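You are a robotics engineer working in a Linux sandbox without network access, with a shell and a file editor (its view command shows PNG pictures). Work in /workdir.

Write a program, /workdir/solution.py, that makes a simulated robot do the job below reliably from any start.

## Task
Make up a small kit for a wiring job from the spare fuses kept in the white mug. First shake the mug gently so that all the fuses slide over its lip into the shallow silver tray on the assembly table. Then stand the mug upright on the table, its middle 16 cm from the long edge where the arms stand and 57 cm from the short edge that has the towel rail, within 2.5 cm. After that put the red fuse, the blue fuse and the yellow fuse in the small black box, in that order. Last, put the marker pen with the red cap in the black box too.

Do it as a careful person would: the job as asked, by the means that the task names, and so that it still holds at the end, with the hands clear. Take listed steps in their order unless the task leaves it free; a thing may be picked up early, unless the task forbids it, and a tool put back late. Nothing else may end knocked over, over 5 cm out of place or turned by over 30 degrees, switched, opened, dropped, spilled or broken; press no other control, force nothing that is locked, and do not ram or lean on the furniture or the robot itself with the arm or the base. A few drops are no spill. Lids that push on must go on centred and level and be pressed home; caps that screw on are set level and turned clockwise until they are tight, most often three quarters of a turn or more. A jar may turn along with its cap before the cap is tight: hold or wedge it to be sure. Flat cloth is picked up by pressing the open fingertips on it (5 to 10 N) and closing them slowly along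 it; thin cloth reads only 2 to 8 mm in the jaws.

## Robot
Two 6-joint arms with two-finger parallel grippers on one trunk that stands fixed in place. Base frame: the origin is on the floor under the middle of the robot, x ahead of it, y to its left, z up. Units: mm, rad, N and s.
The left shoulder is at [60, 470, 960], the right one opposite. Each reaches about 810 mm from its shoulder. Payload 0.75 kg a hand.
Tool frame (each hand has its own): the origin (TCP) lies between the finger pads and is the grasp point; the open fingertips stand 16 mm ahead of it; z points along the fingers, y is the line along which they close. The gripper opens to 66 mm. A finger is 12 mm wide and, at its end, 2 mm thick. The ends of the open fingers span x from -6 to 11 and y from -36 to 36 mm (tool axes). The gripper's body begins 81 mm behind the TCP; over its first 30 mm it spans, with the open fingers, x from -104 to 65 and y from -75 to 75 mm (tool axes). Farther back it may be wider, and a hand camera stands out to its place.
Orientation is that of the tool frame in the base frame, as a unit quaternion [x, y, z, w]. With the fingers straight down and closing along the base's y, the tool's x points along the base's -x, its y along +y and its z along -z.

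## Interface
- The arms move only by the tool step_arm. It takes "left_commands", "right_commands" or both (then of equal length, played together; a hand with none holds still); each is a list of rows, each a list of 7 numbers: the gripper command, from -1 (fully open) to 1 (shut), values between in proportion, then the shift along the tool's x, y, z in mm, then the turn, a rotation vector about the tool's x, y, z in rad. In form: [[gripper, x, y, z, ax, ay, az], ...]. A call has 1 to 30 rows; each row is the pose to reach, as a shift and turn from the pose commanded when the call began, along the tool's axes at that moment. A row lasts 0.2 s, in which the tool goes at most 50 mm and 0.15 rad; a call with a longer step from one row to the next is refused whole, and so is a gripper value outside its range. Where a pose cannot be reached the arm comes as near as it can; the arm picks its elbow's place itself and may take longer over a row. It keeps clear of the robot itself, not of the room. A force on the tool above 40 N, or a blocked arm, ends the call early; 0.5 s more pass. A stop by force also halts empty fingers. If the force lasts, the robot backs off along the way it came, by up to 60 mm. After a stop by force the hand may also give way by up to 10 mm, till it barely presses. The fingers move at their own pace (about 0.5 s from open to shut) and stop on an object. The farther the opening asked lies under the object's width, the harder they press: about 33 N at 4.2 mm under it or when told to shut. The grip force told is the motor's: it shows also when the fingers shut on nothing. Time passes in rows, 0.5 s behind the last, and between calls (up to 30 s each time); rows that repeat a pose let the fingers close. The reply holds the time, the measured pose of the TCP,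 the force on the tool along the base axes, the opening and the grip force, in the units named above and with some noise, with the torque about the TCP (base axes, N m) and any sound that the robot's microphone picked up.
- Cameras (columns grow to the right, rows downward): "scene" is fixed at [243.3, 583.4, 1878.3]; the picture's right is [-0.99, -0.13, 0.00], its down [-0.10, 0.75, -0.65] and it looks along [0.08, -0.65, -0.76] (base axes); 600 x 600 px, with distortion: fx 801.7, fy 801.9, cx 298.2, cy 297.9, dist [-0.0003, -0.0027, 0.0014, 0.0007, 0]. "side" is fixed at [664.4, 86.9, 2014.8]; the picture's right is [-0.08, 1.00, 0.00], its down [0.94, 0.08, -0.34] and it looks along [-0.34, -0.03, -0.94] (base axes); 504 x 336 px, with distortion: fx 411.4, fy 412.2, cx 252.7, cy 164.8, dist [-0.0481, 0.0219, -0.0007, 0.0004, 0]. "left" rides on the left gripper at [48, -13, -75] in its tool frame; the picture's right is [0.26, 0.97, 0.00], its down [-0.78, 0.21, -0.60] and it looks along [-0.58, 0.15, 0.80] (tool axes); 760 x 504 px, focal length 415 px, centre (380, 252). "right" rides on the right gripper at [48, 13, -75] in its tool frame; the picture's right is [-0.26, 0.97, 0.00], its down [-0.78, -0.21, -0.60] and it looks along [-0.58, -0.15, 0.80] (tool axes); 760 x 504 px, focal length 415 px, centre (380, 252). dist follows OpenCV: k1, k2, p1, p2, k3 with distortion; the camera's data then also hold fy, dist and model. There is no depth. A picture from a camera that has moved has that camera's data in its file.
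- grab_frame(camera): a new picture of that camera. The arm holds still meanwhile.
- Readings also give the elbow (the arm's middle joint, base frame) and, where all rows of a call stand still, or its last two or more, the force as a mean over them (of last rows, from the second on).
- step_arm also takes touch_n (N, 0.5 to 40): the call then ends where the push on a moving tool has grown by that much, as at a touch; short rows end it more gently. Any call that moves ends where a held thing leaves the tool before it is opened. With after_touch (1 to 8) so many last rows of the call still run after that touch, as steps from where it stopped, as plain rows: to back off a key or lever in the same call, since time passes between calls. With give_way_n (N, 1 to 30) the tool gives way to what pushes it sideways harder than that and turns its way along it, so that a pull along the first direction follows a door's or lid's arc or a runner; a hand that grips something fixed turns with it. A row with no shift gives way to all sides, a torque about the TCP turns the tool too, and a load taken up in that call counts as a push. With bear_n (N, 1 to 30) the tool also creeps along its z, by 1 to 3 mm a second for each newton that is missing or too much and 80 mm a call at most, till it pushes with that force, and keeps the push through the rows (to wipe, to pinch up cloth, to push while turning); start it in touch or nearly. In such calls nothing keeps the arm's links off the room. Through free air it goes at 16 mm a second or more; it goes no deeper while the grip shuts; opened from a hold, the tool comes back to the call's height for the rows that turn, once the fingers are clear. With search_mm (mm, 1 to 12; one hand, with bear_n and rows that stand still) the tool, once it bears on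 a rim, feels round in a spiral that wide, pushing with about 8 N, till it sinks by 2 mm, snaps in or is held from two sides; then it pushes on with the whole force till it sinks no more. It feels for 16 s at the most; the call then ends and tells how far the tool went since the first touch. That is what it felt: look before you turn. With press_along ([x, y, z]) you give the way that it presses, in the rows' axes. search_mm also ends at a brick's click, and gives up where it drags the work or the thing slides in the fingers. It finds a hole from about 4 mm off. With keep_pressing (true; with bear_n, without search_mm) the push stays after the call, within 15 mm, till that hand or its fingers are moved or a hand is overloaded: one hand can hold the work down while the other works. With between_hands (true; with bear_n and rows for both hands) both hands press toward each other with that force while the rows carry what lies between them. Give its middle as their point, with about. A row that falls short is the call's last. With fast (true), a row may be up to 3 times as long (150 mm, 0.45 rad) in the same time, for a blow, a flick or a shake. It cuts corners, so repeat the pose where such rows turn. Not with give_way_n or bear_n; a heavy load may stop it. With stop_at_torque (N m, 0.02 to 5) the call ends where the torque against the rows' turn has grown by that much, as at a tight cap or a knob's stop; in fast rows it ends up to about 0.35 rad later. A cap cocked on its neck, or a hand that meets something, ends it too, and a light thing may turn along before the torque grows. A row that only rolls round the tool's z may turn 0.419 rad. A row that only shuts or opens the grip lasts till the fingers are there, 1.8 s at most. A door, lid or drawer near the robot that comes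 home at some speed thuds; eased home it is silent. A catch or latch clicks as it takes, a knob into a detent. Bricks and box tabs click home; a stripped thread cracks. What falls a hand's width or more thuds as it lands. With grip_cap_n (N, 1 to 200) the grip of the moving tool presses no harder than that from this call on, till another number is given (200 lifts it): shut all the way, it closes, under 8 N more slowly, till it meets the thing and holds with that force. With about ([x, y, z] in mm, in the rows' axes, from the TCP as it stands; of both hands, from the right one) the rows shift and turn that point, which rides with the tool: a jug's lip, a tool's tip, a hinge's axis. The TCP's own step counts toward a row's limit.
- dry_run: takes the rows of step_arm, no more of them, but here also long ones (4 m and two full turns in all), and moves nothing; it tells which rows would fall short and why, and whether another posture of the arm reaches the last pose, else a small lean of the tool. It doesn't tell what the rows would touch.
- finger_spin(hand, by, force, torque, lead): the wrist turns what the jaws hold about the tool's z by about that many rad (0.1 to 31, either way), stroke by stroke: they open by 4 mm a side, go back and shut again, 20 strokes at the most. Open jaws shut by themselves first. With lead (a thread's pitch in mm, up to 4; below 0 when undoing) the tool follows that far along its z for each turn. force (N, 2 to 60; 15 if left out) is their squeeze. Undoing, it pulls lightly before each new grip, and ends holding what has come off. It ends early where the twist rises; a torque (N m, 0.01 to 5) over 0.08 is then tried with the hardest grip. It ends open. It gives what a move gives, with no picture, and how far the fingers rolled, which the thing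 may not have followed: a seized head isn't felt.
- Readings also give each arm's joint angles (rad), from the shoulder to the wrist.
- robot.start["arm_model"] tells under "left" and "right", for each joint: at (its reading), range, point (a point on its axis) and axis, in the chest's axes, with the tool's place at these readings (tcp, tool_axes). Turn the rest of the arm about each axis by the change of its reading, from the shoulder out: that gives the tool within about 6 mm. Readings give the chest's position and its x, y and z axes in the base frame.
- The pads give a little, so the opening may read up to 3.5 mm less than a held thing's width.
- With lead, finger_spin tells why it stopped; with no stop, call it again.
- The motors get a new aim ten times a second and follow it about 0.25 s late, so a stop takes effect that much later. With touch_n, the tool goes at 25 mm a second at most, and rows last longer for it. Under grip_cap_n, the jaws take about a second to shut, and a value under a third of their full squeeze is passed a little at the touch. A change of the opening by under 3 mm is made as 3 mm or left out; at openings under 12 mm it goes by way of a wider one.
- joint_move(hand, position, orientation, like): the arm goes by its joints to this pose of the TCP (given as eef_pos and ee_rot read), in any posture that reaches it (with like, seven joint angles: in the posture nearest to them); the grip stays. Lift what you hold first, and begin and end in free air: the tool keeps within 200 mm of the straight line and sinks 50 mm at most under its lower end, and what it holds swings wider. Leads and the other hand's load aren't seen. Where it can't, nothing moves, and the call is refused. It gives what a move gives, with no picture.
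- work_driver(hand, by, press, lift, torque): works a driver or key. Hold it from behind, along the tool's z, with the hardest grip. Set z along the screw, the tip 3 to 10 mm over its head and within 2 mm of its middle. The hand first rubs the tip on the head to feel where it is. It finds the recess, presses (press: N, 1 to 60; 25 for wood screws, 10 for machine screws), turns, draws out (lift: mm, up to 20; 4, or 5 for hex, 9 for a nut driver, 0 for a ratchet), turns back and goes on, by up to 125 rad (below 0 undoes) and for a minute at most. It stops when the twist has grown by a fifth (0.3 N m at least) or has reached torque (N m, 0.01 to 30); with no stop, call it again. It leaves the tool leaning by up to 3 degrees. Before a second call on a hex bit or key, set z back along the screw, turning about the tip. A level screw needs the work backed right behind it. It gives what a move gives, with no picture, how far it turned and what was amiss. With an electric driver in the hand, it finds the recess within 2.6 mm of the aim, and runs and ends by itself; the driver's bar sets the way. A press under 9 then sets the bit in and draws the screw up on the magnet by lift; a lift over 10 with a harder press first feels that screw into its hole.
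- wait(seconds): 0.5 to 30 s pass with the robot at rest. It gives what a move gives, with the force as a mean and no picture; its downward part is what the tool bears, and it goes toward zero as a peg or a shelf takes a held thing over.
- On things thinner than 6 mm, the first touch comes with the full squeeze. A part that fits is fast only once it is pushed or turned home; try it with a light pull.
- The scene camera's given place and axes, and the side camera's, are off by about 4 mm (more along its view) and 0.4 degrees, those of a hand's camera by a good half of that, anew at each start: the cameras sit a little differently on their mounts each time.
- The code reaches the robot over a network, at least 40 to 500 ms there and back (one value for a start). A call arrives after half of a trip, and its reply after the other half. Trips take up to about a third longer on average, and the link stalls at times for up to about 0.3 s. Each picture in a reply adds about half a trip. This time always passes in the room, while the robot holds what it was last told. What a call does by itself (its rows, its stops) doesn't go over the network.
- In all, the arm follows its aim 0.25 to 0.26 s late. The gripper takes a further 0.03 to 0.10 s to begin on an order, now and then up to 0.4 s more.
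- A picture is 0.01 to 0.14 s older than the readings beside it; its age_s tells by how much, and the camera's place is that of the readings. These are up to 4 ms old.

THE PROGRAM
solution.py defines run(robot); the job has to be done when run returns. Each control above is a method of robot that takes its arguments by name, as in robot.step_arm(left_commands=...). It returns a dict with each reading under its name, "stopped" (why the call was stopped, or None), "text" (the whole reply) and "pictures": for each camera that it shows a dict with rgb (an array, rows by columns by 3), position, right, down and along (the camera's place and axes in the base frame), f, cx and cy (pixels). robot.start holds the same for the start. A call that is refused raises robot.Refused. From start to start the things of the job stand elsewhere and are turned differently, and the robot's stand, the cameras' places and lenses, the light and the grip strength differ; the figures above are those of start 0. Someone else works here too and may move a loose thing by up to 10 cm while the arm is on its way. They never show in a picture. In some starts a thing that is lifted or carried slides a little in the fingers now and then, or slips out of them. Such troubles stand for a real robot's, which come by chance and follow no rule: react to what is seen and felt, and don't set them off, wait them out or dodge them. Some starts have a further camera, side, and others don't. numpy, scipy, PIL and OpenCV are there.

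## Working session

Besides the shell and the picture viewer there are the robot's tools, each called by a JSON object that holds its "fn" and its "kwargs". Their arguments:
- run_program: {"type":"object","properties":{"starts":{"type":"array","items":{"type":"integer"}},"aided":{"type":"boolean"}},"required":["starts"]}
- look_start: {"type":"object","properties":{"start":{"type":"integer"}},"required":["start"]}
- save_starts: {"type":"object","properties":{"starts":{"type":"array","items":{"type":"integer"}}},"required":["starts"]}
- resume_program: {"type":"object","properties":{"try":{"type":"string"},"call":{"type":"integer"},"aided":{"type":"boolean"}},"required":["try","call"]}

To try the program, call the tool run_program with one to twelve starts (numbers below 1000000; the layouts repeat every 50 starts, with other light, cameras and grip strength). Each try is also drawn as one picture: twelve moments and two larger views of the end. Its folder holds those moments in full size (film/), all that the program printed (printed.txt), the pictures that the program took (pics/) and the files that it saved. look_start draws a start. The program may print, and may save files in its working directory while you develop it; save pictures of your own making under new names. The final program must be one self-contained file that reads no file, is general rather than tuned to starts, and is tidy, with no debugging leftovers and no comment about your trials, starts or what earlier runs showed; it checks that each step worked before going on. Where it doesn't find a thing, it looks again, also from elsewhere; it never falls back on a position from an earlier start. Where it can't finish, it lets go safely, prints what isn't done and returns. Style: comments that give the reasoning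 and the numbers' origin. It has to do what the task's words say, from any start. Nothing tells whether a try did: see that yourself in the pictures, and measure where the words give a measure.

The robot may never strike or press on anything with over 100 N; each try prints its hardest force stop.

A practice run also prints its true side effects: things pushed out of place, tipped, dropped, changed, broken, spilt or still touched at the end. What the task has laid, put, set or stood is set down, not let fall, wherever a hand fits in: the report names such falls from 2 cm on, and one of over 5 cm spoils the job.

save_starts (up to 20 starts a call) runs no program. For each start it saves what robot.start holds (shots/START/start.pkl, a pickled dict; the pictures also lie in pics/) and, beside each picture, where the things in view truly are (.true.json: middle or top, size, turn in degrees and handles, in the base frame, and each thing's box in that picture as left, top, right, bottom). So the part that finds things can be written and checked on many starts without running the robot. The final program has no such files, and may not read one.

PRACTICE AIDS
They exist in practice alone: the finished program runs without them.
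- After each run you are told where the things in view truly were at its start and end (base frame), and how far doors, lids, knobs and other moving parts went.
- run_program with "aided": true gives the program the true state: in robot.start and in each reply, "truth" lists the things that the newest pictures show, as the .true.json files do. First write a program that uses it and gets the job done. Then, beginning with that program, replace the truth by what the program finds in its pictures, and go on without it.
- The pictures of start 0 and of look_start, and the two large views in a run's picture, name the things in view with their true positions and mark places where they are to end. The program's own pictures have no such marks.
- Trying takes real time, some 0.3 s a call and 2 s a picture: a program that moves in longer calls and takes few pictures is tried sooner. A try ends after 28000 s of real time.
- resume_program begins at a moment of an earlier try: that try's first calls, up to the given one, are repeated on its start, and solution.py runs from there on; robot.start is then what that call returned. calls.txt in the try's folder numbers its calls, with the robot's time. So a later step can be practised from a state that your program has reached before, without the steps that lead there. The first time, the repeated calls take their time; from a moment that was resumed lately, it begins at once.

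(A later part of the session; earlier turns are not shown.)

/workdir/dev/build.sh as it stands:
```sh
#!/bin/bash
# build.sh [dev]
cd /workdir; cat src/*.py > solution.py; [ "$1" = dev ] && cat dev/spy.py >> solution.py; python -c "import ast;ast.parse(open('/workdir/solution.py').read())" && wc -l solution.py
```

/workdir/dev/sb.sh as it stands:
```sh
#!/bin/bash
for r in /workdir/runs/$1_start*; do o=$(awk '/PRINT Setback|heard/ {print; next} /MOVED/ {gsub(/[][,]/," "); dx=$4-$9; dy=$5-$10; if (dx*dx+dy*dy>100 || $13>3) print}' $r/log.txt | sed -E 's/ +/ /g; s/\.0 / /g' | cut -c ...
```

{"fn": "run_program", "kwargs": {"starts": [1034,1035,1036,1037,1038,1039,1040,1041,1042,1043,1044,1045], "aided": true}}

```text
start 1034: the program ran to its end; ended at 759 s after 376 calls; force stops 1, the hardest at 40 N; side effects: none; picture: runs/047_start1034/film.png
truly, at the start (base frame, mm): mug middle [562.0, 180.0, 967.0], turned -180.0 degrees; parts tray middle [567.0, 22.0, 935.0], turned -76.0 degrees; assembly table top [832.0, -173.0, 920.0], turned -90.0 degrees; fuse middle [582.0, 168.0, 931.0], turned -90.0 degrees; parts tray middle [581.0, -200.0, 947.0], turned -83.0 degrees; fuse middle [582.0, 195.0, 943.0], turned -98.0 degrees; marker pen middle [450.0, -45.0, 929.0], turned 75.0 degrees
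truly, at the end (base frame, mm): mug middle [571.0, 170.0, 967.0], turned -171.0 degrees; parts tray middle [565.0, 14.0, 935.0], turned -78.0 degrees; assembly table top [832.0, -173.0, 920.0], turned -90.0 degrees; fuse middle [596.0, -196.0, 928.0], turned -169.0 degrees; parts tray middle [587.0, -207.0, 947.0], turned -81.0 degrees; fuse middle [561.0, -219.0, 928.0], turned -81.0 degrees; fuse middle [616.0, -226.0, 928.0], turned -84.0 degrees; marker pen middle [588.0, -207.0, 942.0], turned 52.0 degrees
truly, parts that move: cap tester pump handle turns from 0 (shut) to 35 (open) degrees: -0 at the start, -0 to -0 on the way, -0 at the end; cap tester bleed button slides from 0 (shut) to 6 (open) mm: -0 at the start, -0 to -0 on the way, -0 at the end; ring filer crank turns from 0 (shut) to 360 (open) degrees: 0 at the start, 0 to 0 on the way, 0 at the end
All done. setbacks 1
RESULT mug axis [ 9.8 -7. ] cpu 171   setbacks 1

start 1035: the program ran to its end; ended at 589 s after 276 calls; force stops 0; side effects: none; picture: runs/047_start1035/film.png
truly, at the start (base frame, mm): mug middle [412.0, 230.0, 967.0], turned -180.0 degrees; parts tray middle [438.0, -18.0, 935.0], turned -6.0 degrees; assembly table top [682.0, -123.0, 920.0], turned -90.0 degrees; fuse middle [432.0, 218.0, 931.0], turned -90.0 degrees; parts tray middle [412.0, -239.0, 947.0], turned 165.0 degrees; fuse middle [432.0, 243.0, 936.0], turned -90.0 degrees; fuse middle [432.0, 245.0, 943.0], turned -98.0 degrees; marker pen middle [302.0, -1.0, 929.0], turned 107.0 degrees; sponge middle [585.0, -300.0, 936.0]; spanner middle [575.0, 120.0, 923.0], turned -86.0 degrees
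truly, at the end (base frame, mm): mug middle [420.0, 230.0, 967.0], turned -167.0 degrees; parts tray middle [436.0, -15.0, 935.0], turned -6.0 degrees; assembly table top [682.0, -123.0, 920.0], turned -90.0 degrees; fuse middle [413.0, -222.0, 928.0], turned -30.0 degrees; parts tray middle [405.0, -234.0, 947.0], turned 165.0 degrees; fuse middle [386.0, -253.0, 928.0], turned -15.0 degrees; fuse middle [430.0, -254.0, 928.0], turned 48.0 degrees; marker pen middle [401.0, -237.0, 941.0], turned 125.0 degrees; radiator cap middle [570.0, 535.0, 935.0], turned -10.0 degrees; sponge middle [585.0, -300.0, 936.0]; cap tester pump handle middle [656.0, 620.0, 1063.0], turned to -0.0 degrees (shut 0.0, open 35.0); cap tester bleed button middle [634.0, 664.0, 941.0], slid to -0.0 (shut 0.0, open 6.0)
truly, parts that move: cap tester pump handle turns from 0 (shut) to 35 (open) degrees: -0 at the start, -0 to -0 on the way, -0 at the end; cap tester bleed button slides from 0 (shut) to 6 (open) mm: -0 at the start, -0 to -0 on the way, -0 at the end; ring filer crank turns from 0 (shut) to 360 (open) degrees: 0 at the start, 0 to 0 on the way, 0 at the end
All done. setbacks 1
RESULT mug axis [8.5 4.3] cpu 141   setbacks 1

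start 1036: the program ran to its end; ended at 556 s after 276 calls; force stops 0; side effects: none; picture: runs/047_start1036/film.png
truly, at the start (base frame, mm): mug middle [362.0, 180.0, 967.0], turned -180.0 degrees; parts tray middle [395.0, 5.0, 935.0], turned 102.0 degrees; assembly table top [632.0, -173.0, 920.0], turned -90.0 degrees; fuse middle [382.0, 168.0, 931.0], turned -90.0 degrees; parts tray middle [403.0, -304.0, 947.0], turned -15.0 degrees; fuse middle [382.0, 193.0, 936.0], turned -90.0 degrees; fuse middle [382.0, 195.0, 943.0], turned -98.0 degrees; marker pen middle [253.0, -123.0, 929.0], turned 121.0 degrees; sponge middle [535.0, -350.0, 936.0]; spanner middle [525.0, 70.0, 923.0], turned -86.0 degrees; fuel injector middle [525.0, -120.0, 995.0], turned -90.0 degrees; fitted oil filter middle [650.0, 40.0, 1028.0], turned -90.0 degrees; piston middle [620.0, -230.0, 972.0], turned -70.0 degrees; test port plug middle [650.0, 125.0, 973.0], turned -90.0 degrees
truly, at the end (base frame, mm): mug middle [369.0, 176.0, 967.0], turned -176.0 degrees; parts tray middle [397.0, 8.0, 935.0], turned 102.0 degrees; assembly table top [632.0, -173.0, 920.0], turned -90.0 degrees; fuse middle [409.0, -294.0, 928.0], turned -101.0 degrees; parts tray middle [403.0, -295.0, 947.0], turned -15.0 degrees; fuse middle [370.0, -280.0, 928.0], turned -13.0 degrees; fuse middle [415.0, -330.0, 928.0], turned -13.0 degrees; marker pen middle [402.0, -293.0, 940.0], turned 123.0 degrees; radiator cap middle [520.0, 485.0, 935.0], turned -10.0 degrees; sponge middle [535.0, -350.0, 936.0]; cap tester bleed button middle [584.0, 614.0, 941.0], slid to -0.0 (shut 0.0, open 6.0); radiator cap middle [670.0, 485.0, 935.0], turned 10.0 degrees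; piston middle [620.0, -230.0, 972.0], turned -70.0 degrees
truly, parts that move: cap tester pump handle turns from 0 (shut) to 35 (open) degrees: -0 at the start, -0 to -0 on the way, -0 at the end; cap tester bleed button slides from 0 (shut) to 6 (open) mm: -0 at the start, -0 to -0 on the way, -0 at the end; ring filer crank turns from 0 (shut) to 360 (open) degrees: 0 at the start, 0 to 0 on the way, 0 at the end
All done. setbacks 1
RESULT mug axis [ 8.  -2.7] cpu 145   setbacks 1

start 1037: the program ran to its end; ended at 567 s after 279 calls; force stops 0; side effects: none; picture: runs/047_start1037/film.png
truly, at the start (base frame, mm): mug middle [412.0, 130.0, 967.0], turned -180.0 degrees; parts tray middle [447.0, -54.0, 935.0], turned 10.0 degrees; assembly table top [682.0, -223.0, 920.0], turned -90.0 degrees; fuse middle [432.0, 118.0, 931.0], turned -90.0 degrees; parts tray middle [429.0, -313.0, 947.0], turned 78.0 degrees; fuse middle [432.0, 145.0, 943.0], turned -98.0 degrees; marker pen middle [313.0, -148.0, 929.0], turned -110.0 degrees; radiator cap middle [570.0, 435.0, 935.0], turned -10.0 degrees; sponge middle [585.0, -400.0, 936.0]; cap tester pump handle middle [656.0, 520.0, 1063.0], turned to -0.0 degrees (shut 0.0, open 35.0); cap tester bleed button middle [634.0, 564.0, 941.0], slid to -0.0 (shut 0.0, open 6.0); fuel injector middle [575.0, -170.0, 995.0], turned -90.0 degrees
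truly, at the end (base frame, mm): mug middle [418.0, 124.0, 967.0], turned -172.0 degrees; parts tray middle [455.0, -65.0, 935.0], turned 11.0 degrees; assembly table top [682.0, -223.0, 920.0], turned -90.0 degrees; fuse middle [432.0, -302.0, 928.0], turned -7.0 degrees; parts tray middle [430.0, -313.0, 947.0], turned 78.0 degrees; fuse middle [426.0, -339.0, 928.0], turned -83.0 degrees; fuse middle [470.0, -285.0, 928.0], turned 35.0 degrees; marker pen middle [427.0, -315.0, 941.0], turned -146.0 degrees; radiator cap middle [570.0, 435.0, 935.0], turned -10.0 degrees; sponge middle [585.0, -400.0, 936.0]; cap tester pump handle middle [656.0, 520.0, 1063.0], turned to -0.0 degrees (shut 0.0, open 35.0); cap tester bleed button middle [634.0, 564.0, 941.0], slid to -0.0 (shut 0.0, open 6.0); fuel injector middle [575.0, -170.0, 995.0], turned -90.0 degrees
truly, parts that move: cap tester pump handle turns from 0 (shut) to 35 (open) degrees: -0 at the start, -0 to -0 on the way, -0 at the end; cap tester bleed button slides from 0 (shut) to 6 (open) mm: -0 at the start, -0 to -0 on the way, -0 at the end; ring filer crank turns from 0 (shut) to 360 (open) degrees: 0 at the start, 0 to 0 on the way, 0 at the end
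All done. setbacks 0
RESULT mug axis [ 6.8 -3.4] cpu 130   setbacks 0

start 1038: the program ran to its end; ended at 627 s after 277 calls; force stops 0; side effects: none; picture: runs/047_start1038/film.png
truly, at the start (base frame, mm): mug middle [462.0, 180.0, 967.0], turned -180.0 degrees; parts tray middle [535.0, 3.0, 935.0], turned -89.0 degrees; assembly table top [732.0, -173.0, 920.0], turned -90.0 degrees; fuse middle [482.0, 168.0, 931.0], turned -90.0 degrees; parts tray middle [421.0, -217.0, 947.0], turned -17.0 degrees; fuse middle [482.0, 193.0, 936.0], turned -90.0 degrees; fuse middle [482.0, 195.0, 943.0], turned -98.0 degrees; marker pen middle [357.0, 12.0, 929.0], turned 82.0 degrees; sponge middle [635.0, -350.0, 936.0]; spanner middle [625.0, 70.0, 923.0], turned -86.0 degrees
truly, at the end (base frame, mm): mug middle [465.0, 175.0, 967.0], turned -163.0 degrees; parts tray middle [515.0, 1.0, 935.0], turned -86.0 degrees; assembly table top [732.0, -173.0, 920.0], turned -90.0 degrees; fuse middle [425.0, -214.0, 928.0], turned -102.0 degrees; parts tray middle [423.0, -210.0, 947.0], turned -15.0 degrees; fuse middle [426.0, -175.0, 928.0], turned -106.0 degrees; fuse middle [389.0, -209.0, 928.0], turned -103.0 degrees; marker pen middle [427.0, -215.0, 940.0], turned 30.0 degrees; radiator cap middle [620.0, 485.0, 935.0], turned -10.0 degrees; sponge middle [635.0, -350.0, 936.0]
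truly, parts that move: cap tester pump handle turns from 0 (shut) to 35 (open) degrees: -0 at the start, -0 to -0 on the way, -0 at the end; cap tester bleed button slides from 0 (shut) to 6 (open) mm: -0 at the start, -0 to -0 on the way, -0 at the end; ring filer crank turns from 0 (shut) to 360 (open) degrees: 0 at the start, 0 to 0 on the way, 0 at the end
All done. setbacks 0
RESULT mug axis [3.2 0.6] cpu 126   setbacks 0

start 1039: the program ran to its end; ended at 517 s after 238 calls; force stops 0; side effects: none; picture: runs/047_start1039/film.png
truly, at the start (base frame, mm): mug middle [412.0, 80.0, 967.0], turned -180.0 degrees; parts tray middle [430.0, -90.0, 935.0], turned -90.0 degrees; assembly table top [682.0, -272.0, 920.0], turned -90.0 degrees; fuse middle [432.0, 68.0, 931.0], turned -90.0 degrees; parts tray middle [386.0, -358.0, 947.0], turned 134.0 degrees; fuse middle [432.0, 93.0, 936.0], turned -90.0 degrees; fuse middle [432.0, 95.0, 943.0], turned -98.0 degrees; marker pen middle [335.0, -83.0, 929.0], turned 79.0 degrees; radiator cap middle [570.0, 385.0, 935.0], turned -10.0 degrees; sponge middle [585.0, -450.0, 936.0]; cap tester pump handle middle [656.0, 470.0, 1063.0], turned to -0.0 degrees (shut 0.0, open 35.0); cap tester bleed button middle [634.0, 514.0, 941.0], slid to -0.0 (shut 0.0, open 6.0); fuel injector middle [575.0, -220.0, 995.0], turned -90.0 degrees; piston middle [670.0, -330.0, 972.0], turned -70.0 degrees
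truly, at the end (base frame, mm): mug middle [416.0, 80.0, 967.0], turned 175.0 degrees; parts tray middle [431.0, -95.0, 935.0], turned -91.0 degrees; assembly table top [682.0, -272.0, 920.0], turned -90.0 degrees; fuse middle [390.0, -358.0, 928.0], turned -143.0 degrees; parts tray middle [382.0, -357.0, 947.0], turned 133.0 degrees; fuse middle [359.0, -324.0, 928.0], turned -51.0 degrees; fuse middle [391.0, -397.0, 928.0], turned -167.0 degrees; marker pen middle [385.0, -354.0, 940.0], turned 90.0 degrees; sponge middle [585.0, -450.0, 936.0]; radiator cap middle [570.0, 385.0, 935.0], turned -10.0 degrees; cap tester pump handle middle [656.0, 470.0, 1063.0], turned to -0.0 degrees (shut 0.0, open 35.0); cap tester bleed button middle [634.0, 514.0, 941.0], slid to -0.0 (shut 0.0, open 6.0); fuel injector middle [575.0, -220.0, 995.0], turned -90.0 degrees; piston middle [670.0, -330.0, 972.0], turned -70.0 degrees
truly, parts that move: cap tester pump handle turns from 0 (shut) to 35 (open) degrees: -0 at the start, -0 to -0 on the way, -0 at the end; cap tester bleed button slides from 0 (shut) to 6 (open) mm: -0 at the start, -0 to -0 on the way, -0 at the end
All done. setbacks 0
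RESULT mug axis [ 4.9 -2.7] cpu 118   setbacks 0

start 1040: the program ran to its end; ended at 565 s after 282 calls; force stops 0; side effects: none; picture: runs/047_start1040/film.png
truly, at the start (base frame, mm): mug middle [412.0, 230.0, 967.0], turned -180.0 degrees; parts tray middle [474.0, 60.0, 935.0], turned 87.0 degrees; assembly table top [682.0, -123.0, 920.0], turned -90.0 degrees; fuse middle [432.0, 218.0, 931.0], turned -90.0 degrees; parts tray middle [414.0, -179.0, 947.0], turned -111.0 degrees; fuse middle [432.0, 243.0, 936.0], turned -90.0 degrees; fuse middle [432.0, 245.0, 943.0], turned -98.0 degrees; marker pen middle [306.0, 77.0, 929.0], turned -123.0 degrees; sponge middle [585.0, -300.0, 936.0]; spanner middle [575.0, 120.0, 923.0], turned -86.0 degrees; radiator cap middle [570.0, 535.0, 935.0], turned -10.0 degrees
truly, at the end (base frame, mm): mug middle [419.0, 224.0, 967.0], turned -165.0 degrees; parts tray middle [469.0, 55.0, 935.0], turned 87.0 degrees; assembly table top [682.0, -123.0, 920.0], turned -90.0 degrees; fuse middle [423.0, -159.0, 928.0], turned 161.0 degrees; parts tray middle [415.0, -178.0, 947.0], turned -111.0 degrees; fuse middle [408.0, -193.0, 928.0], turned 161.0 degrees; fuse middle [451.0, -176.0, 928.0], turned 70.0 degrees; marker pen middle [416.0, -171.0, 940.0], turned -153.0 degrees; radiator cap middle [570.0, 535.0, 935.0], turned -10.0 degrees; sponge middle [585.0, -300.0, 936.0]
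truly, parts that move: cap tester pump handle turns from 0 (shut) to 35 (open) degrees: -0 at the start, -0 to -0 on the way, -0 at the end; cap tester bleed button slides from 0 (shut) to 6 (open) mm: -0 at the start, -0 to -0 on the way, -0 at the end; ring filer crank turns from 0 (shut) to 360 (open) degrees: 0 at the start, 0 to 0 on the way, 0 at the end
All done. setbacks 0
RESULT mug axis [ 7.4 -1.1] cpu 139   setbacks 0

start 1041: the program ran to its end; ended at 618 s after 310 calls; force stops 0; side effects: none; picture: runs/047_start1041/film.png
truly, at the start (base frame, mm): mug middle [462.0, 130.0, 967.0], turned -180.0 degrees; parts tray middle [501.0, -32.0, 935.0], turned -93.0 degrees; assembly table top [732.0, -223.0, 920.0], turned -90.0 degrees; fuse middle [482.0, 118.0, 931.0], turned -90.0 degrees; parts tray middle [466.0, -321.0, 947.0], turned 165.0 degrees; fuse middle [482.0, 143.0, 936.0], turned -90.0 degrees; fuse middle [482.0, 145.0, 943.0], turned -98.0 degrees; marker pen middle [356.0, -81.0, 929.0], turned -126.0 degrees; radiator cap middle [620.0, 435.0, 935.0], turned -10.0 degrees; sponge middle [635.0, -400.0, 936.0]; cap tester pump handle middle [706.0, 520.0, 1063.0], turned to -0.0 degrees (shut 0.0, open 35.0)
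truly, at the end (base frame, mm): mug middle [470.0, 123.0, 967.0], turned -170.0 degrees; parts tray middle [499.0, -44.0, 935.0], turned -92.0 degrees; assembly table top [732.0, -223.0, 920.0], turned -90.0 degrees; fuse middle [459.0, -313.0, 928.0], turned -96.0 degrees; parts tray middle [464.0, -314.0, 947.0], turned 165.0 degrees; fuse middle [493.0, -337.0, 928.0], turned -36.0 degrees; fuse middle [495.0, -288.0, 928.0], turned 144.0 degrees; marker pen middle [465.0, -312.0, 940.0], turned 124.0 degrees; radiator cap middle [620.0, 435.0, 935.0], turned -10.0 degrees; sponge middle [635.0, -400.0, 936.0]; cap tester pump handle middle [706.0, 520.0, 1063.0], turned to -0.0 degrees (shut 0.0, open 35.0)
truly, parts that move: cap tester pump handle turns from 0 (shut) to 35 (open) degrees: -0 at the start, -0 to -0 on the way, -0 at the end; cap tester bleed button slides from 0 (shut) to 6 (open) mm: -0 at the start, -0 to -0 on the way, -0 at the end; ring filer crank turns from 0 (shut) to 360 (open) degrees: 0 at the start, 0 to 0 on the way, 0 at the end
All done. setbacks 0
RESULT mug axis [ 8.7 -3.7] cpu 154   setbacks 0

start 1042: the program ran to its end; ended at 455 s after 238 calls; force stops 0; side effects: none; picture: runs/047_start1042/film.png
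truly, at the start (base frame, mm): mug middle [462.0, 80.0, 967.0], turned -180.0 degrees; parts tray middle [489.0, -76.0, 935.0], turned -166.0 degrees; assembly table top [732.0, -272.0, 920.0], turned -90.0 degrees; fuse middle [482.0, 68.0, 931.0], turned -90.0 degrees; parts tray middle [458.0, -358.0, 947.0], turned -127.0 degrees; fuse middle [482.0, 93.0, 936.0], turned -90.0 degrees; fuse middle [482.0, 95.0, 943.0], turned -98.0 degrees; marker pen middle [346.0, -151.0, 929.0], turned -70.0 degrees; radiator cap middle [620.0, 385.0, 935.0], turned -10.0 degrees; cap tester pump handle middle [706.0, 470.0, 1063.0], turned to -0.0 degrees (shut 0.0, open 35.0); fuel injector middle [625.0, -220.0, 995.0], turned -90.0 degrees
truly, at the end (base frame, mm): mug middle [466.0, 86.0, 967.0], turned 158.0 degrees; parts tray middle [490.0, -75.0, 935.0], turned -166.0 degrees; assembly table top [732.0, -272.0, 920.0], turned -90.0 degrees; fuse middle [467.0, -361.0, 928.0], turned -130.0 degrees; parts tray middle [460.0, -357.0, 947.0], turned -127.0 degrees; fuse middle [445.0, -337.0, 928.0], turned 50.0 degrees; fuse middle [487.0, -329.0, 928.0], turned -135.0 degrees; marker pen middle [456.0, -353.0, 942.0], turned 94.0 degrees; sponge middle [635.0, -450.0, 936.0]; radiator cap middle [620.0, 385.0, 935.0], turned -10.0 degrees; fuel injector middle [625.0, -220.0, 995.0], turned -90.0 degrees
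truly, parts that move: cap tester pump handle turns from 0 (shut) to 35 (open) degrees: -0 at the start, -0 to -0 on the way, -0 at the end; cap tester bleed button slides from 0 (shut) to 6 (open) mm: -0 at the start, -0 to -0 on the way, -0 at the end; ring filer crank turns from 0 (shut) to 360 (open) degrees: 0 at the start, 0 to 0 on the way, 0 at the end
All done. setbacks 0
RESULT mug axis [ 3.6 -2.1] cpu 112   setbacks 0

start 1043: the program ran to its end; ended at 589 s after 272 calls; force stops 0; side effects: none; picture: runs/047_start1043/film.png
truly, at the start (base frame, mm): mug middle [462.0, 130.0, 967.0], turned -180.0 degrees; parts tray middle [512.0, -64.0, 935.0], turned 90.0 degrees; assembly table top [732.0, -223.0, 920.0], turned -90.0 degrees; fuse middle [482.0, 118.0, 931.0], turned -90.0 degrees; parts tray middle [455.0, -349.0, 947.0], turned -169.0 degrees; fuse middle [482.0, 143.0, 936.0], turned -90.0 degrees; fuse middle [482.0, 145.0, 943.0], turned -98.0 degrees; marker pen middle [362.0, -55.0, 929.0], turned -75.0 degrees; radiator cap middle [620.0, 435.0, 935.0], turned -10.0 degrees; sponge middle [635.0, -400.0, 936.0]
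truly, at the end (base frame, mm): mug middle [468.0, 121.0, 967.0], turned -175.0 degrees; parts tray middle [514.0, -59.0, 935.0], turned 91.0 degrees; assembly table top [732.0, -223.0, 920.0], turned -90.0 degrees; fuse middle [460.0, -355.0, 928.0], turned 31.0 degrees; parts tray middle [455.0, -350.0, 947.0], turned -169.0 degrees; fuse middle [490.0, -329.0, 928.0], turned -58.0 degrees; fuse middle [436.0, -323.0, 928.0], turned 17.0 degrees; marker pen middle [455.0, -348.0, 940.0], turned 52.0 degrees; radiator cap middle [620.0, 435.0, 935.0], turned -10.0 degrees; sponge middle [635.0, -400.0, 936.0]
truly, parts that move: cap tester bleed button slides from 0 (shut) to 6 (open) mm: -0 at the start, -0 to -0 on the way, -0 at the end; cap tester pump handle turns from 0 (shut) to 35 (open) degrees: -0 at the start, -0 to -0 on the way, -0 at the end; ring filer crank turns from 0 (shut) to 360 (open) degrees: 0 at the start, 0 to 0 on the way, 0 at the end
All done. setbacks 0
RESULT mug axis [ 6.9 -7.3] cpu 129   setbacks 0

start 1044: the program ran to its end; ended at 482 s after 234 calls; force stops 0; side effects: none; picture: runs/047_start1044/film.png
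truly, at the start (base frame, mm): mug middle [362.0, 180.0, 967.0], turned -180.0 degrees; parts tray middle [381.0, -13.0, 935.0], turned 87.0 degrees; assembly table top [632.0, -173.0, 920.0], turned -90.0 degrees; fuse middle [382.0, 168.0, 931.0], turned -90.0 degrees; parts tray middle [354.0, -308.0, 947.0], turned -80.0 degrees; fuse middle [382.0, 193.0, 936.0], turned -90.0 degrees; fuse middle [382.0, 195.0, 943.0], turned -98.0 degrees; marker pen middle [256.0, -40.0, 929.0], turned -55.0 degrees; sponge middle [535.0, -350.0, 936.0]; spanner middle [525.0, 70.0, 923.0], turned -86.0 degrees; fuel injector middle [525.0, -120.0, 995.0], turned -90.0 degrees; fitted oil filter middle [650.0, 40.0, 1028.0], turned -90.0 degrees; piston middle [620.0, -230.0, 972.0], turned -70.0 degrees
truly, at the end (base frame, mm): mug middle [366.0, 169.0, 967.0], turned -170.0 degrees; parts tray middle [382.0, -13.0, 935.0], turned 86.0 degrees; assembly table top [632.0, -173.0, 920.0], turned -90.0 degrees; fuse middle [338.0, -307.0, 928.0], turned 60.0 degrees; parts tray middle [358.0, -309.0, 947.0], turned -80.0 degrees; fuse middle [377.0, -327.0, 928.0], turned -43.0 degrees; fuse middle [363.0, -273.0, 928.0], turned 178.0 degrees; marker pen middle [359.0, -311.0, 941.0], turned -121.0 degrees; radiator cap middle [520.0, 485.0, 935.0], turned -10.0 degrees; cap tester pump handle middle [606.0, 570.0, 1063.0], turned to -0.0 degrees (shut 0.0, open 35.0); sponge middle [535.0, -350.0, 936.0]; cap tester bleed button middle [584.0, 614.0, 941.0], slid to -0.0 (shut 0.0, open 6.0); radiator cap middle [670.0, 485.0, 935.0], turned 10.0 degrees; piston middle [620.0, -230.0, 972.0], turned -70.0 degrees
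truly, parts that move: cap tester pump handle turns from 0 (shut) to 35 (open) degrees: -0 at the start, -0 to -0 on the way, -0 at the end; cap tester bleed button slides from 0 (shut) to 6 (open) mm: -0 at the start, -0 to -0 on the way, -0 at the end; ring filer crank turns from 0 (shut) to 360 (open) degrees: 0 at the start, 0 to 0 on the way, 0 at the end
All done. setbacks 0
RESULT mug axis [ 4.7 -7.7] cpu 116   setbacks 0

start 1045: the program ran to its end; ended at 722 s after 344 calls; force stops 0; side effects: none; picture: runs/047_start1045/film.png
truly, at the start (base frame, mm): mug middle [362.0, 180.0, 967.0], turned -180.0 degrees; parts tray middle [415.0, 17.0, 935.0], turned -106.0 degrees; assembly table top [632.0, -173.0, 920.0], turned -90.0 degrees; fuse middle [382.0, 168.0, 931.0], turned -90.0 degrees; parts tray middle [295.0, -188.0, 947.0], turned -144.0 degrees; fuse middle [382.0, 193.0, 936.0], turned -90.0 degrees; fuse middle [382.0, 195.0, 943.0], turned -98.0 degrees; marker pen middle [244.0, 81.0, 929.0], turned -101.0 degrees; sponge middle [535.0, -350.0, 936.0]; spanner middle [525.0, 70.0, 923.0], turned -86.0 degrees; piston middle [620.0, -230.0, 972.0], turned -70.0 degrees; radiator cap middle [520.0, 485.0, 935.0], turned -10.0 degrees
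truly, at the end (base frame, mm): mug middle [362.0, 170.0, 967.0], turned 179.0 degrees; parts tray middle [398.0, 18.0, 935.0], turned -103.0 degrees; assembly table top [632.0, -173.0, 920.0], turned -90.0 degrees; fuse middle [303.0, -177.0, 928.0], turned -57.0 degrees; parts tray middle [295.0, -181.0, 947.0], turned -145.0 degrees; fuse middle [275.0, -198.0, 928.0], turned 122.0 degrees; fuse middle [306.0, -138.0, 928.0], turned -11.0 degrees; marker pen middle [296.0, -177.0, 941.0], turned -101.0 degrees; radiator cap middle [520.0, 485.0, 935.0], turned -10.0 degrees; sponge middle [535.0, -350.0, 936.0]; radiator cap middle [670.0, 485.0, 935.0], turned 10.0 degrees; piston middle [620.0, -230.0, 972.0], turned -70.0 degrees
truly, parts that move: cap tester pump handle turns from 0 (shut) to 35 (open) degrees: -0 at the start, -0 to -0 on the way, -0 at the end; cap tester bleed button slides from 0 (shut) to 6 (open) mm: -0 at the start, -0 to -0 on the way, -0 at the end; ring filer crank turns from 0 (shut) to 360 (open) degrees: 0 at the start, 0 to 0 on the way, 0 at the end
All done. setbacks 1
RESULT mug axis [  1.  -10.3] cpu 170   setbacks 1
```

```bash
cd /workdir && dev/sb.sh 047; sed -n 1,19p src/00_head.py; cat src/20_vision.py
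```

```text
== 047_start1034
 178.3 MOVED tray 567 22 935 -76 -> 550 -5 935 -77 0
 232.3 PRINT Setback: the left arm was stopped: stopped in row 5 (left hand): the force on the tool passed its limit at 40 N (the 
 753.4 MOVED tray 551 -5 935 -77 -> 565 14 935 -78 0
== 047_start1035
 481.7 MOVED pen 302 -1 929 107 -> 309 -52 929 109 0
 481.7 PRINT Setback: the pen isn't where it was
== 047_start1036
 175.2 PRINT Setback: the right arm was stopped: stopped in row 7 (right hand): the held thing left the tool; the commanded pose i
== 047_start1037
 354.8 MOVED tray 447 -54 935 10 -> 453 -144 935 11 0
 562 MOVED tray 459 -143 935 11 -> 455 -65 935 11 0
== 047_start1038
 299.6 MOVED tray 535 3 935 -89 -> 464 -18 935 -88 0
 621.1 MOVED tray 460 -16 935 -87 -> 515 1 935 -86 0
== 047_start1040
 191.3 MOVED tray 474 60 935 87 -> 415 5 935 87 0
 560.2 MOVED tray 415 10 935 87 -> 469 55 935 87 0
== 047_start1041
 257 MOVED tray 501 -32 935 -93 -> 476 -110 935 -91 0
 612.3 MOVED tray 477 -110 935 -92 -> 499 -44 935 -92 0
== 047_start1045
 273.3 MOVED tray 416 20 935 -106 -> 364 -14 935 -106 0
 400.6 PRINT Setback: a finger landed beside the blue fuse on something else
 716 MOVED tray 365 -11 935 -103 -> 398 18 935 -103 0
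"""Makes up a fuse kit: pours the fuses from the mug into the tray, stands the mug at its place,
and puts the red, the blue and the yellow fuse and then the marker pen into the black box.

Things are found by matching their outlines in the pictures: roughly with the fixed cameras, and
exactly with the camera of the hand that is about to touch them. A hand's readings are some
millimetres and degrees off, but its camera is off with it, so every last approach is steered by
that camera. Poses and paths are chosen against a simple model of the hand and of the things.

Units are mm, rad and N, in the base frame. A pose is a pair of a place and a matrix whose columns
are the axes. The sizes of the things and of the fingers were measured in calibrated pictures.
"""
from collections import namedtuple
from copy import copy
from functools import partial
from itertools import chain

import cv2
import numpy as np
from scipy.spatial.transform import Rotation


# ------------------------------------------------------------------------- matching outlines

# What a mark on a shape asks of its pixel: an edge, or a colour. A negative kind asks for its absence.
EDGE, DARK, WHITE, WARM, RED, BLUE, YELLOW = range(7)
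FUSES = {"red fuse": RED, "blue fuse": BLUE, "yellow fuse": YELLOW}    # in the task's order
LOOSE = (*FUSES, "pen")                       # these may lie any way; the rest stand upright
BINS = 12                                     # edge directions are told apart in steps of 15 degrees
NEUTRAL, LIKELY = 0.4, 0.7                    # how well a mark fits on clutter, and on the true thing


class Fit(namedtuple("Fit", "place heading tilt quality seen score", defaults=(0 * UP, 0, 0, 0))):
    """A shape found in a view, with how well the marks in view fit (0 to 1), their share of all
    marks, and both as one score. The tilt (a rotation vector) is a fuse's or the pen's own; for a
    thing that stands on the table it is the camera's error."""

    @property
    def axes(self):
        return rot(self.tilt) @ rot(self.heading * UP)


def line(points, spacing=8.0, radius=0.0, facing=(0, 0, 0), kind=EDGE, weight=1.0):
    """Marks along a polyline, as rows of point, tangent, facing, radius, kind and weight."""
    points = np.array(points, float)
    steps = length(np.diff(points, axis=0))
    ends = np.r_[0, np.cumsum(steps)]
    count = max(1, round(ends[-1] / spacing))
    marks = []
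    for along in (np.arange(count) + 0.5) * ends[-1] / count:
        i = np.searchsorted(ends, along) - 1
        tangent = (points[i + 1] - points[i]) / steps[i]
        marks.append([*(points[i] + tangent * (along - ends[i])), *tangent, *facing, radius, kind, weight])
    return np.array(marks)


def tube(points, radius, spacing=8.0, **more):
    """Both outlines of a round bar."""
    return np.vstack([line(points, spacing, side * radius, **more) for side in (-1, 1)])


def ring(radius, height, count=24, outward=False, **more):
    """A level circle; one that faces outward shows on its near side only."""
    marks = line([radius * flat(a) + height * UP for a in np.linspace(0, 2 * np.pi, 5 * count + 1)],
                 2 * np.pi * radius / count, **more)
    marks[:, 6:8] = outward * marks[:, :2] / radius
    return marks


def open_box(size):
    """Rim, foot and floor edges of a tray; the lower ones show from one side only."""
    marks = []
    for quarter in range(4):
        out, along = flat(quarter * np.pi / 2), flat((quarter + 1) * np.pi / 2)
        half = (abs(along) @ size / 2 - WALL) * along
        for inset, height, facing, weight in ((0, size[2], 0, 1), (WALL, size[2], 0, 1),
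                                              (0, 0, 1, 0.5), (WALL, FLOOR, -1, 0.5)):
            middle = (abs(out) @ size / 2 - inset) * out + height * UP
            marks.append(line([middle - half, middle + half], 14, facing=facing * out, weight=weight))
    return np.vstack(marks)


def fuse_shape(colour):
    """The chamfered slab shows the outer outline of a round bar laid along its rim, with its colour
    just inside that and not outside. The label's edge shows on the face toward the camera."""
    x, y, _ = FUSE_BODY / 2 - 4.1
    rim = np.array([(x, y, 0), (x, -y, 0), (-x, -y, 0), (-x, y, 0), (x, y, 0)])
    marks = [line(rim, 2.5, 3.9), line(rim, 2.5, 2.2, kind=colour, weight=0.6),
             line(rim, 2.5, 5.5, kind=-colour, weight=0.6)]
    for face, x in ((UP, -11.8), (-UP, 4.1)):
        blade = [(x, 13, 0), (x, 10 + BLADE, 0), (x + 7.7, 10 + BLADE, 0), (x + 7.7, 13, 0)]
        marks += [line(rim + 4 * face + 0.5 * np.sign(rim), 4, facing=face, weight=0.5),
                  line(blade[:2], 3, weight=0.5), line(blade[2:], 3, weight=0.5),
                  line(blade[1:3], 3, facing=UP), line(blade[1:3], 3, facing=-UP)]
    return np.vstack(marks)


def pen_shape():
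    """From its +x end: the red cap, a black band, the white barrel and a short red plug."""
    bands = [line([(x, radius * np.sin(a), radius * np.cos(a)) for a in np.linspace(-1, 1, 7)], 4)
             for x, radius in ((67, 7.5), (21, 9), (17.5, 8.5), (-60, 8.3), (-67, 7))]
    return np.vstack([*bands, tube([(22, 0, 0), (64, 0, 0)], 9, 6), tube([(-60, 0, 0), (18, 0, 0)], 8.3, weight=0.7),
                      line([(25, 0, 8), (63, 0, 8)], kind=RED, weight=3),
                      tube([(26, 0, 0), (64, 0, 0)], 15, 20, kind=-RED),
                      line([(-64, 0, 7), (-63, 0, 7)], kind=RED, weight=2),
                      line([(-54, 0, 8), (14, 0, 8)], 12, kind=WHITE, weight=1.5)])


SHAPES = {
    **{name: fuse_shape(colour) for name, colour in FUSES.items()},
    "tray": open_box(TRAY_SIZE),
    "box": np.vstack([open_box(BOX_SIZE), ring(45, 50, 12, kind=DARK, weight=2)]),
    "mug": np.vstack([ring(39.5, 95), ring(35.3, 94.5, weight=0.5), ring(38, 2, outward=True),
                      tube([(0, 0, 5), (0, 0, 85)], MUG_RADIUS, 7), tube(HANDLE, 4.5, 6),
                      line(HANDLE, kind=WHITE), ring(37, 94, 12, kind=WHITE, weight=2)]),
    "pen": pen_shape(),
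    # The table lies toward +x of its long edge and toward -y of the short edge with the towel rail.
    # Its top is warmer in colour than the floor.
    "edge": line([(0, -500, 0), (0, 500, 0)]),
    "corner": np.vstack([line([(0, -200, 0), (0, 0, 0), (200, 0, 0)], 5),
                         line([(15, -200, 0), (15, -15, 0), (100, -15, 0)], 10, kind=WARM),
                         line([(-30, -200, 0), (-30, 15, 0), (25, 15, 0)], 10, kind=-WARM)]),
}


class View:
    """A picture with its camera, prepared for matching shapes against it."""

    def __init__(self, picture, hand=None):
        """`hand` is the TCP, the axes and the opening of the hand that carries the camera."""
        self.rgb = np.ascontiguousarray(picture["rgb"])
        self.eye = np.array(picture["position"], float)
        self.axes = np.array([picture["right"], picture["down"], picture["along"]], float)
        self.focal = np.array([picture["f"], picture.get("fy", picture["f"])], np.float32)
        self.middle = np.array([picture["cx"], picture["cy"]], np.float32)
        if "dist" in picture:
            lens = np.vstack([np.c_[np.diag(self.focal), self.middle], UP])
            self.rgb = cv2.undistort(self.rgb, lens, np.array(picture["dist"], float))
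        self.open = np.zeros(self.rgb.shape[:2], np.uint8)
        self.open[2:-2, 2:-2] = 1
        self.on_hand, self.pivot = bool(hand), hand[0] if hand else self.eye
        for finger in finger_corners(hand[2]) if hand else ():
            for i in range(3):
                self.cover(self.pivot + finger[i:i + 2].reshape(-1, 3) @ hand[1].T)
        # In logarithms, contrasts and colours don't depend on the brightness; 12 keeps grain down.
        self.logs = np.log(cv2.GaussianBlur(self.rgb.astype(np.float32), (0, 0), 0.8) + 12)
        self.gaps = self.edge_gaps()
        red, green, blue = np.moveaxis(self.logs, 2, 0)
        light = np.exp(self.logs.mean(axis=2)) - 12
        cast = max(np.median(blue - red), -0.1)    # the blue fuse is dull enough for it to matter
        self.colours = np.array([
            0 * light, ramp(light, 95, 55), ramp(light, 100, 160) * ramp(np.ptp(self.logs, axis=2), 0.45, 0.25),
            ramp(red - blue, -0.25, 0.5), ramp(red - green - abs(green - blue), 0.2, 0.65),
            ramp(blue - red - cast, 0.14, 0.42), ramp(green - blue, 0.35, 0.8)])

    def pixels(self, points):
        seen = (points - self.eye) @ self.axes.T
        return seen[..., :2] / np.maximum(seen[..., 2:], 1) * self.focal + self.middle

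    def on_level(self, pixels, height):
        """The points at this height that show at these pixels."""
        rays = np.c_[(pixels - self.middle) / self.focal, np.ones(len(pixels))] @ self.axes
        return self.eye + rays * (height - self.eye[2]) / np.minimum(rays[:, 2:], -1e-3)

    def level(self, tilt):
        """Takes a tilt error that a fit has shown out of the camera's pose."""
        self.eye, self.axes = self.pivot + rot(-tilt) @ (self.eye - self.pivot), self.axes @ rot(tilt)

    def cover(self, points, margin=5):
        """Marks the outline of these points as hidden."""
        hull = cv2.convexHull(np.clip(self.pixels(points), -8000, 8000).astype(np.int32))
        cv2.fillConvexPoly(self.open, hull, 0)
        cv2.polylines(self.open, [hull], True, 0, 2 * margin)

    def paint_over(self, colour, place):
        """Fills in a fuse's white label from its coloured border. From aside only an L of that shows,
        which is made whole by mirroring it through the middle of its longest chord."""
        _, patches = cv2.connectedComponents((self.colours[colour] * self.open > 0.6).astype(np.uint8))
        pixels = np.argwhere(patches)[:, ::-1]
        pixels = pixels[length(self.on_level(pixels, place[2]) - place) < 28]
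        if len(pixels):
            patch = patches[pixels[:, 1], pixels[:, 0]]
            hull = cv2.convexHull(pixels[patch == np.bincount(patch).argmax()])[:, 0]
            i, j = divmod(length(hull[:, None] - hull).argmax(), len(hull))
            whole = cv2.convexHull(np.vstack([hull, hull[i] + hull[j] - hull]))
            lopsided = cv2.contourArea(whole) > 1.2 * cv2.contourArea(hull)
            cv2.fillConvexPoly(self.colours[colour], whole if lopsided else hull, 1)

    def edge_gaps(self):
        """For each direction, every pixel's distance to the nearest edge that runs that way."""
        slopes = [cv2.Sobel(self.logs, cv2.CV_32F, *order) for order in ((1, 0), (0, 1))]
        strength = np.hypot(*slopes)
        best = strength.argmax(axis=2)[..., None]
        dx, dy = ((1000 * np.take_along_axis(slope, best, 2)[..., 0]).astype(np.int16) for slope in slopes)
        level = 1000 * max(0.12, 2.5 * np.median(strength.max(axis=2)))    # well over the grain
        edges = (cv2.Canny(dx, dy, 0.6 * level, level, L2gradient=True) > 0) & (self.open > 0)
        direction = np.arctan2(dx, -dy) * BINS / np.pi
        others = (~edges | (abs(wrap(direction - k, BINS)) > 1) for k in range(BINS))
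        return np.array([cv2.distanceTransform(other.astype(np.uint8), cv2.DIST_L2, 3) for other in others])

    def match(self, marks, places, axes, slack, hidden=NEUTRAL):
        """For each pose, how well the marks fit to within `slack` mm, and the share of them in view.
        A mark that something else hides counts as `hidden`."""
        marks = marks.astype(np.float32)
        axes = (self.axes @ axes).astype(np.float32)
        at, tangent, facing = (np.moveaxis(axes @ marks[:, i:i + 3].T, 1, 0) for i in (0, 3, 6))
        origins = ((places - self.eye) @ self.axes.T).astype(np.float32)
        at = at + origins.T[..., None]
        shown = (facing * at).sum(axis=0) <= -0.2 * marks[:, 6:9].any(axis=1) * at[2]    # not edge-on
        kind, weight = marks[:, 10].astype(int), marks[:, 11] / marks[:, 11].sum()
        if marks[:, 9].any():    # move such marks from the bar's axis to where the line of sight grazes it
            radius = np.outer(-np.sign((axes[..., 2] * origins).sum(axis=1)), marks[:, 9])    # from below, sides swap
            side = np.cross(tangent, at, axis=0)
            square = (side * side).sum(axis=0) + 1
            at = (at + np.cross(tangent, side, axis=0) * radius ** 2 / square
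                  + side * radius * np.sqrt(np.maximum(1 - radius ** 2 / square, 0.1) / square))
        depth = np.maximum(at[2], 1)
        x, y = at[0] / depth, at[1] / depth
        rows, columns = self.open.shape
        u = np.clip(x * self.focal[0] + self.middle[0], 0, columns - 1).astype(int)
        v = np.clip(y * self.focal[1] + self.middle[1], 0, rows - 1).astype(int)
        seen = shown & (self.open[v, u] > 0) & (depth > 1)
        direction = np.arctan2(tangent[1] - y * tangent[2], tangent[0] - x * tangent[2])
        gap = self.gaps[np.rint(direction * BINS / np.pi).astype(int) % BINS, v, u]
        fit = np.where(kind == EDGE, 1 / (1 + (gap / (0.7 + slack * self.focal[0] / depth)) ** 2),
                       abs(self.colours[abs(kind), v, u] - (kind < 0)))
        return np.where(seen, fit, np.where(shown, hidden, NEUTRAL)) @ weight, seen @ weight

    def quality(self, marks, place, axes, slack):
        """The same for one pose, counting only the marks in view."""
        (fit,), (seen,) = self.match(marks, place[None], axes[None], slack)
        return NEUTRAL + (fit - NEUTRAL) / max(seen, 0.1), seen


def climb(score, start, spread, slacks, count=400):
    """Cross-entropy search for the best score near `start`; `spread` holds the first steps as rows."""
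    best = start
    for slack in slacks:
        tries = np.vstack([best, start + RANDOM.normal(size=(count, len(spread))) @ spread])
        elite = tries[np.argsort(-score(tries, slack))[:count // 6]]
        best, spread = elite[0], (elite - start) / np.sqrt(len(elite))
        start = elite.mean(axis=0)
    return best


def refine(view, name, guess, shift=10.0, turn=6 * DEGREE, lift=5.0, tilt=2.5 * DEGREE, room=None, rough=False):
    """Fits a shape near `guess`, which may be off by about the amounts given.

    A hand's camera is truly tilted about the TCP, which makes standing things seem to lean. That
    tilt is fitted along, and the place returned is where the TCP must read to be at the thing.
    Fuses and the pen may truly lean; a fuse stays within its `room`, and hardly higher than on
    another. A `rough` guess comes from a search: it is only climbed from, and counts as more
    likely to lie flat than to lean as guessed.
    """
    marks, loose, free = SHAPES[name], name in LOOSE, float(view.on_hand)
    pivot, likely_tilt = guess.place if loose else view.pivot, 0 * UP if rough else guess.tilt
    hidden = NEUTRAL if rough and name not in FUSES else LIKELY    # else a partly hidden thing is drawn into view
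    start = np.r_[pivot + rot(guess.tilt) @ (guess.place - pivot), guess.heading, guess.tilt[:2]]
    scales = np.array([shift, shift, free * lift, turn, free * tilt, free * tilt])
    spread = np.vstack([np.diag(np.minimum(scales * [1, 1, 1, 1, 1.5, 1.5], [3, 3, 2, 0.15, 0.25, 0.25])),
                        np.r_[free * 0.025 * (guess.place - view.eye), 0, 0, 0]])

    def unpack(tries):
        tilts = tries[:, 4:] @ np.eye(2, 3)
        places = tries[:, :3] if loose else pivot + turned(rot(-tilts), tries[:, :3] - pivot)
        return places, tilts, rot(tilts) @ rot(tries[:, 3:4] * UP)

    def score(tries, slack):
        places, tilts, axes = unpack(tries)
        errors = np.c_[(places - guess.place) / [shift, shift, lift], (tries[:, 3] - guess.heading) / turn,
                       length(tilts - likely_tilt) / tilt * (not (rough and name in FUSES))]
        doubt = np.log1p(errors ** 2 / 2).sum(axis=1)
        if name in FUSES:    # most rest squarely on a face, and some on an edge
            lean = np.arccos(abs(axes[:, 2]).max(axis=1).clip(0, 1))
            doubt += 2.5 * ramp(lean, 2 * DEGREE, 12 * DEGREE) + 1.25 * (abs(axes[:, 2, 2]) < 0.7)
        if room:
            corners = places[:, None] + outline(name) @ np.swapaxes(axes, 1, 2)
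            height = corners[..., 2].min(axis=1) - (room.middle[2] - room.half[2])
            outside = gap(room, corners).max(axis=1)
            doubt += np.maximum([outside - 5, -height - 1, (height - FUSE_BODY[2]) / 3], 0).sum(axis=0)
        return view.match(marks, tries[:, :3], axes, slack, hidden)[0] - 0.012 * doubt

    tries = start[None] if rough else start + RANDOM.normal(size=(2000, 6)) * scales
    slacks = np.geomspace(3, 0.5, 16 if free else 8) * (0.5 if name in FUSES else 1)
    tries = tries[np.argsort(-score(tries, slacks[0]))[:4]]
    tries[-1] = start
    tops = np.array([climb(score, one, spread, slacks) for one in tries])
    best = tops[[score(tops, 2 * slacks[-1]).argmax()]]
    places, tilts, axes = unpack(best)
    quality, seen = view.quality(marks, best[0, :3], axes[0], 2 * slacks[-1])
    if name in FUSES:    # they differ in nothing but colour
        quality = min(quality, 0.4 + view.quality(marks[marks[:, 10] > 0], best[0, :3], axes[0], 1)[0])
    return Fit(places[0], best[0, 3], tilts[0], quality, seen, score(best, 2 * slacks[-1])[0])


def search(view, name, places, headings, tilts=0 * UP, slack=5.0, keep=5, **doubts):
    """Tries a shape at many poses, each a place, a heading and a tilt, and refines the best few."""
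    tries = np.c_[places, headings, np.broadcast_to(tilts, places.shape)]
    for step, share in ((5 if len(tries) > 8000 else 1, 0.08), (1, 0.3)):
        scores = [view.match(SHAPES[name][::step], part[:, :3], rot(part[:, 4:]) @ rot(part[:, 3:4] * UP), slack)[0]
                  for part in np.array_split(tries, len(tries) // 2000 + 1)]
        tries = tries[np.argsort(-np.concatenate(scores))[:max(200, int(share * len(tries)))]]
    fits = []
    while len(tries) and len(fits) < keep:
        guess = Fit(tries[0, :3], tries[0, 3], tries[0, 4:])
        fits.append(refine(view, name, guess, 30, 30 * DEGREE, rough=True, **doubts))
        apart = tries - tries[0]
        tries = tries[(length(apart[:, :2]) > 14) | (abs(wrap(apart[:, 3])) > 0.3) | (length(apart[:, 4:]) > 0.3)]
    return max(fits, key=lambda fit: fit.score)


def find_fuse(view, name, room):
    """The fuse of this colour that rests on the floor of `room`, if its colour shows there at all."""
    floor, (rows, columns) = room.middle[2] - room.half[2], view.open.shape
    pixels = grid(range(0, columns, 3), range(0, rows, 3)).astype(int)
    points = view.on_level(pixels, floor + FUSE_BODY[2])
    colour = (view.colours[FUSES[name]] * view.open)[pixels[:, 1], pixels[:, 0]] * (gap(room, points) < 15)
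    strongest = np.argsort(-colour)[:600]
    points, colour = points[strongest], np.maximum(colour[strongest] - 0.4, 0)
    if colour.sum() < 1:
        return None
    near = length(points[:, None] - points) < 20
    middle = np.average(points, axis=0, weights=colour * near[(near @ colour).argmax()])
    view.paint_over(FUSES[name], middle)
    fits = []
    for lean, ways in ((0, 1), (30, 6), (60, 8), (90, 10)):    # from lying flat to standing on edge
        x, y, heading, way = grid(range(-8, 9, 4), range(-8, 9, 4), range(0, 360, 20), np.arange(ways) * 360 / ways).T
        tilts = lean * DEGREE * flat(way * DEGREE)
        lowest = ((rot(tilts) @ rot(np.outer(heading * DEGREE, UP)))[:, 2] @ outline(name).T).min(axis=1, keepdims=True)
        places = view.on_level(view.pixels(middle[None]), floor - lowest) + np.c_[x, y, 0 * x]
        fits.append(search(view, name, places, heading * DEGREE, tilts, 1.5, 3, lift=3.0, tilt=6 * DEGREE, room=room))
    # A glint along a rim scores up to 0.55, and what lies outside the room still less.
    return max((fit for fit in fits if fit.seen > 0.3 and fit.score > 0.56), key=lambda fit: fit.score, default=None)


def find_long_edge(view):
    """The table's near edge. The stand has edges along it, but no straight metre lies farther out."""
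    tries = grid(np.arange(150, 520, 2), [0], [TABLE], np.arange(-10, 10, 0.25) * DEGREE)
    fit, seen = view.match(SHAPES["edge"], tries[:, :3], rot(tries[:, 3:] * UP), 1.5)
    quality = NEUTRAL + (fit - NEUTRAL) / np.maximum(seen, 0.4)
    quality *= abs(tries[:, 3] - tries[quality.argmax(), 3]) < 0.8 * DEGREE    # they are all parallel
    outermost = tries[quality > 0.72 * quality.max(), 0].max()
    best = np.argmax(quality * (tries[:, 0] > outermost - 12))
    return Fit(tries[best, :3], tries[best, 3], quality=quality[best])


def mount_error(picture, tcp, axes, opening):
    """How far the fingers show from where they should (tool axes), and the score of that fit."""
    marks = []
    for tip, root in finger_corners(opening)[:, :2]:
        marks += [line([tip[0], tip[1]], 2), line([tip[0], root[0]], 4), line([tip[2], root[2]], 4)]
    view, marks = View(picture), np.vstack(marks)

    def score(shifts, slack):
        fit = view.match(marks, tcp + shifts @ axes.T, np.tile(axes, (len(shifts), 1, 1)), slack)[0]
        return fit - 0.001 * length(shifts) ** 2

    shift = climb(score, np.zeros(3), 2.5 * np.eye(3), np.geomspace(2, 0.2, 10))
    return shift, score(shift[None], 0.3)[0]
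```

```bash
cd /workdir && cp -r src src_bak11 && dev/build.sh && awk 'length>120' solution.py | wc -l; grep -n -i -E "truth|open\(|pickle|imwrite|start[0-9]|trial|debug|DEV" solution.py; python -m pyflakes solution.py 2>/dev/null; md5sum solution.py
```

```text
1552 solution.py
0
ee3209d17bb213fa34baf8b8db7fb006  solution.py
```

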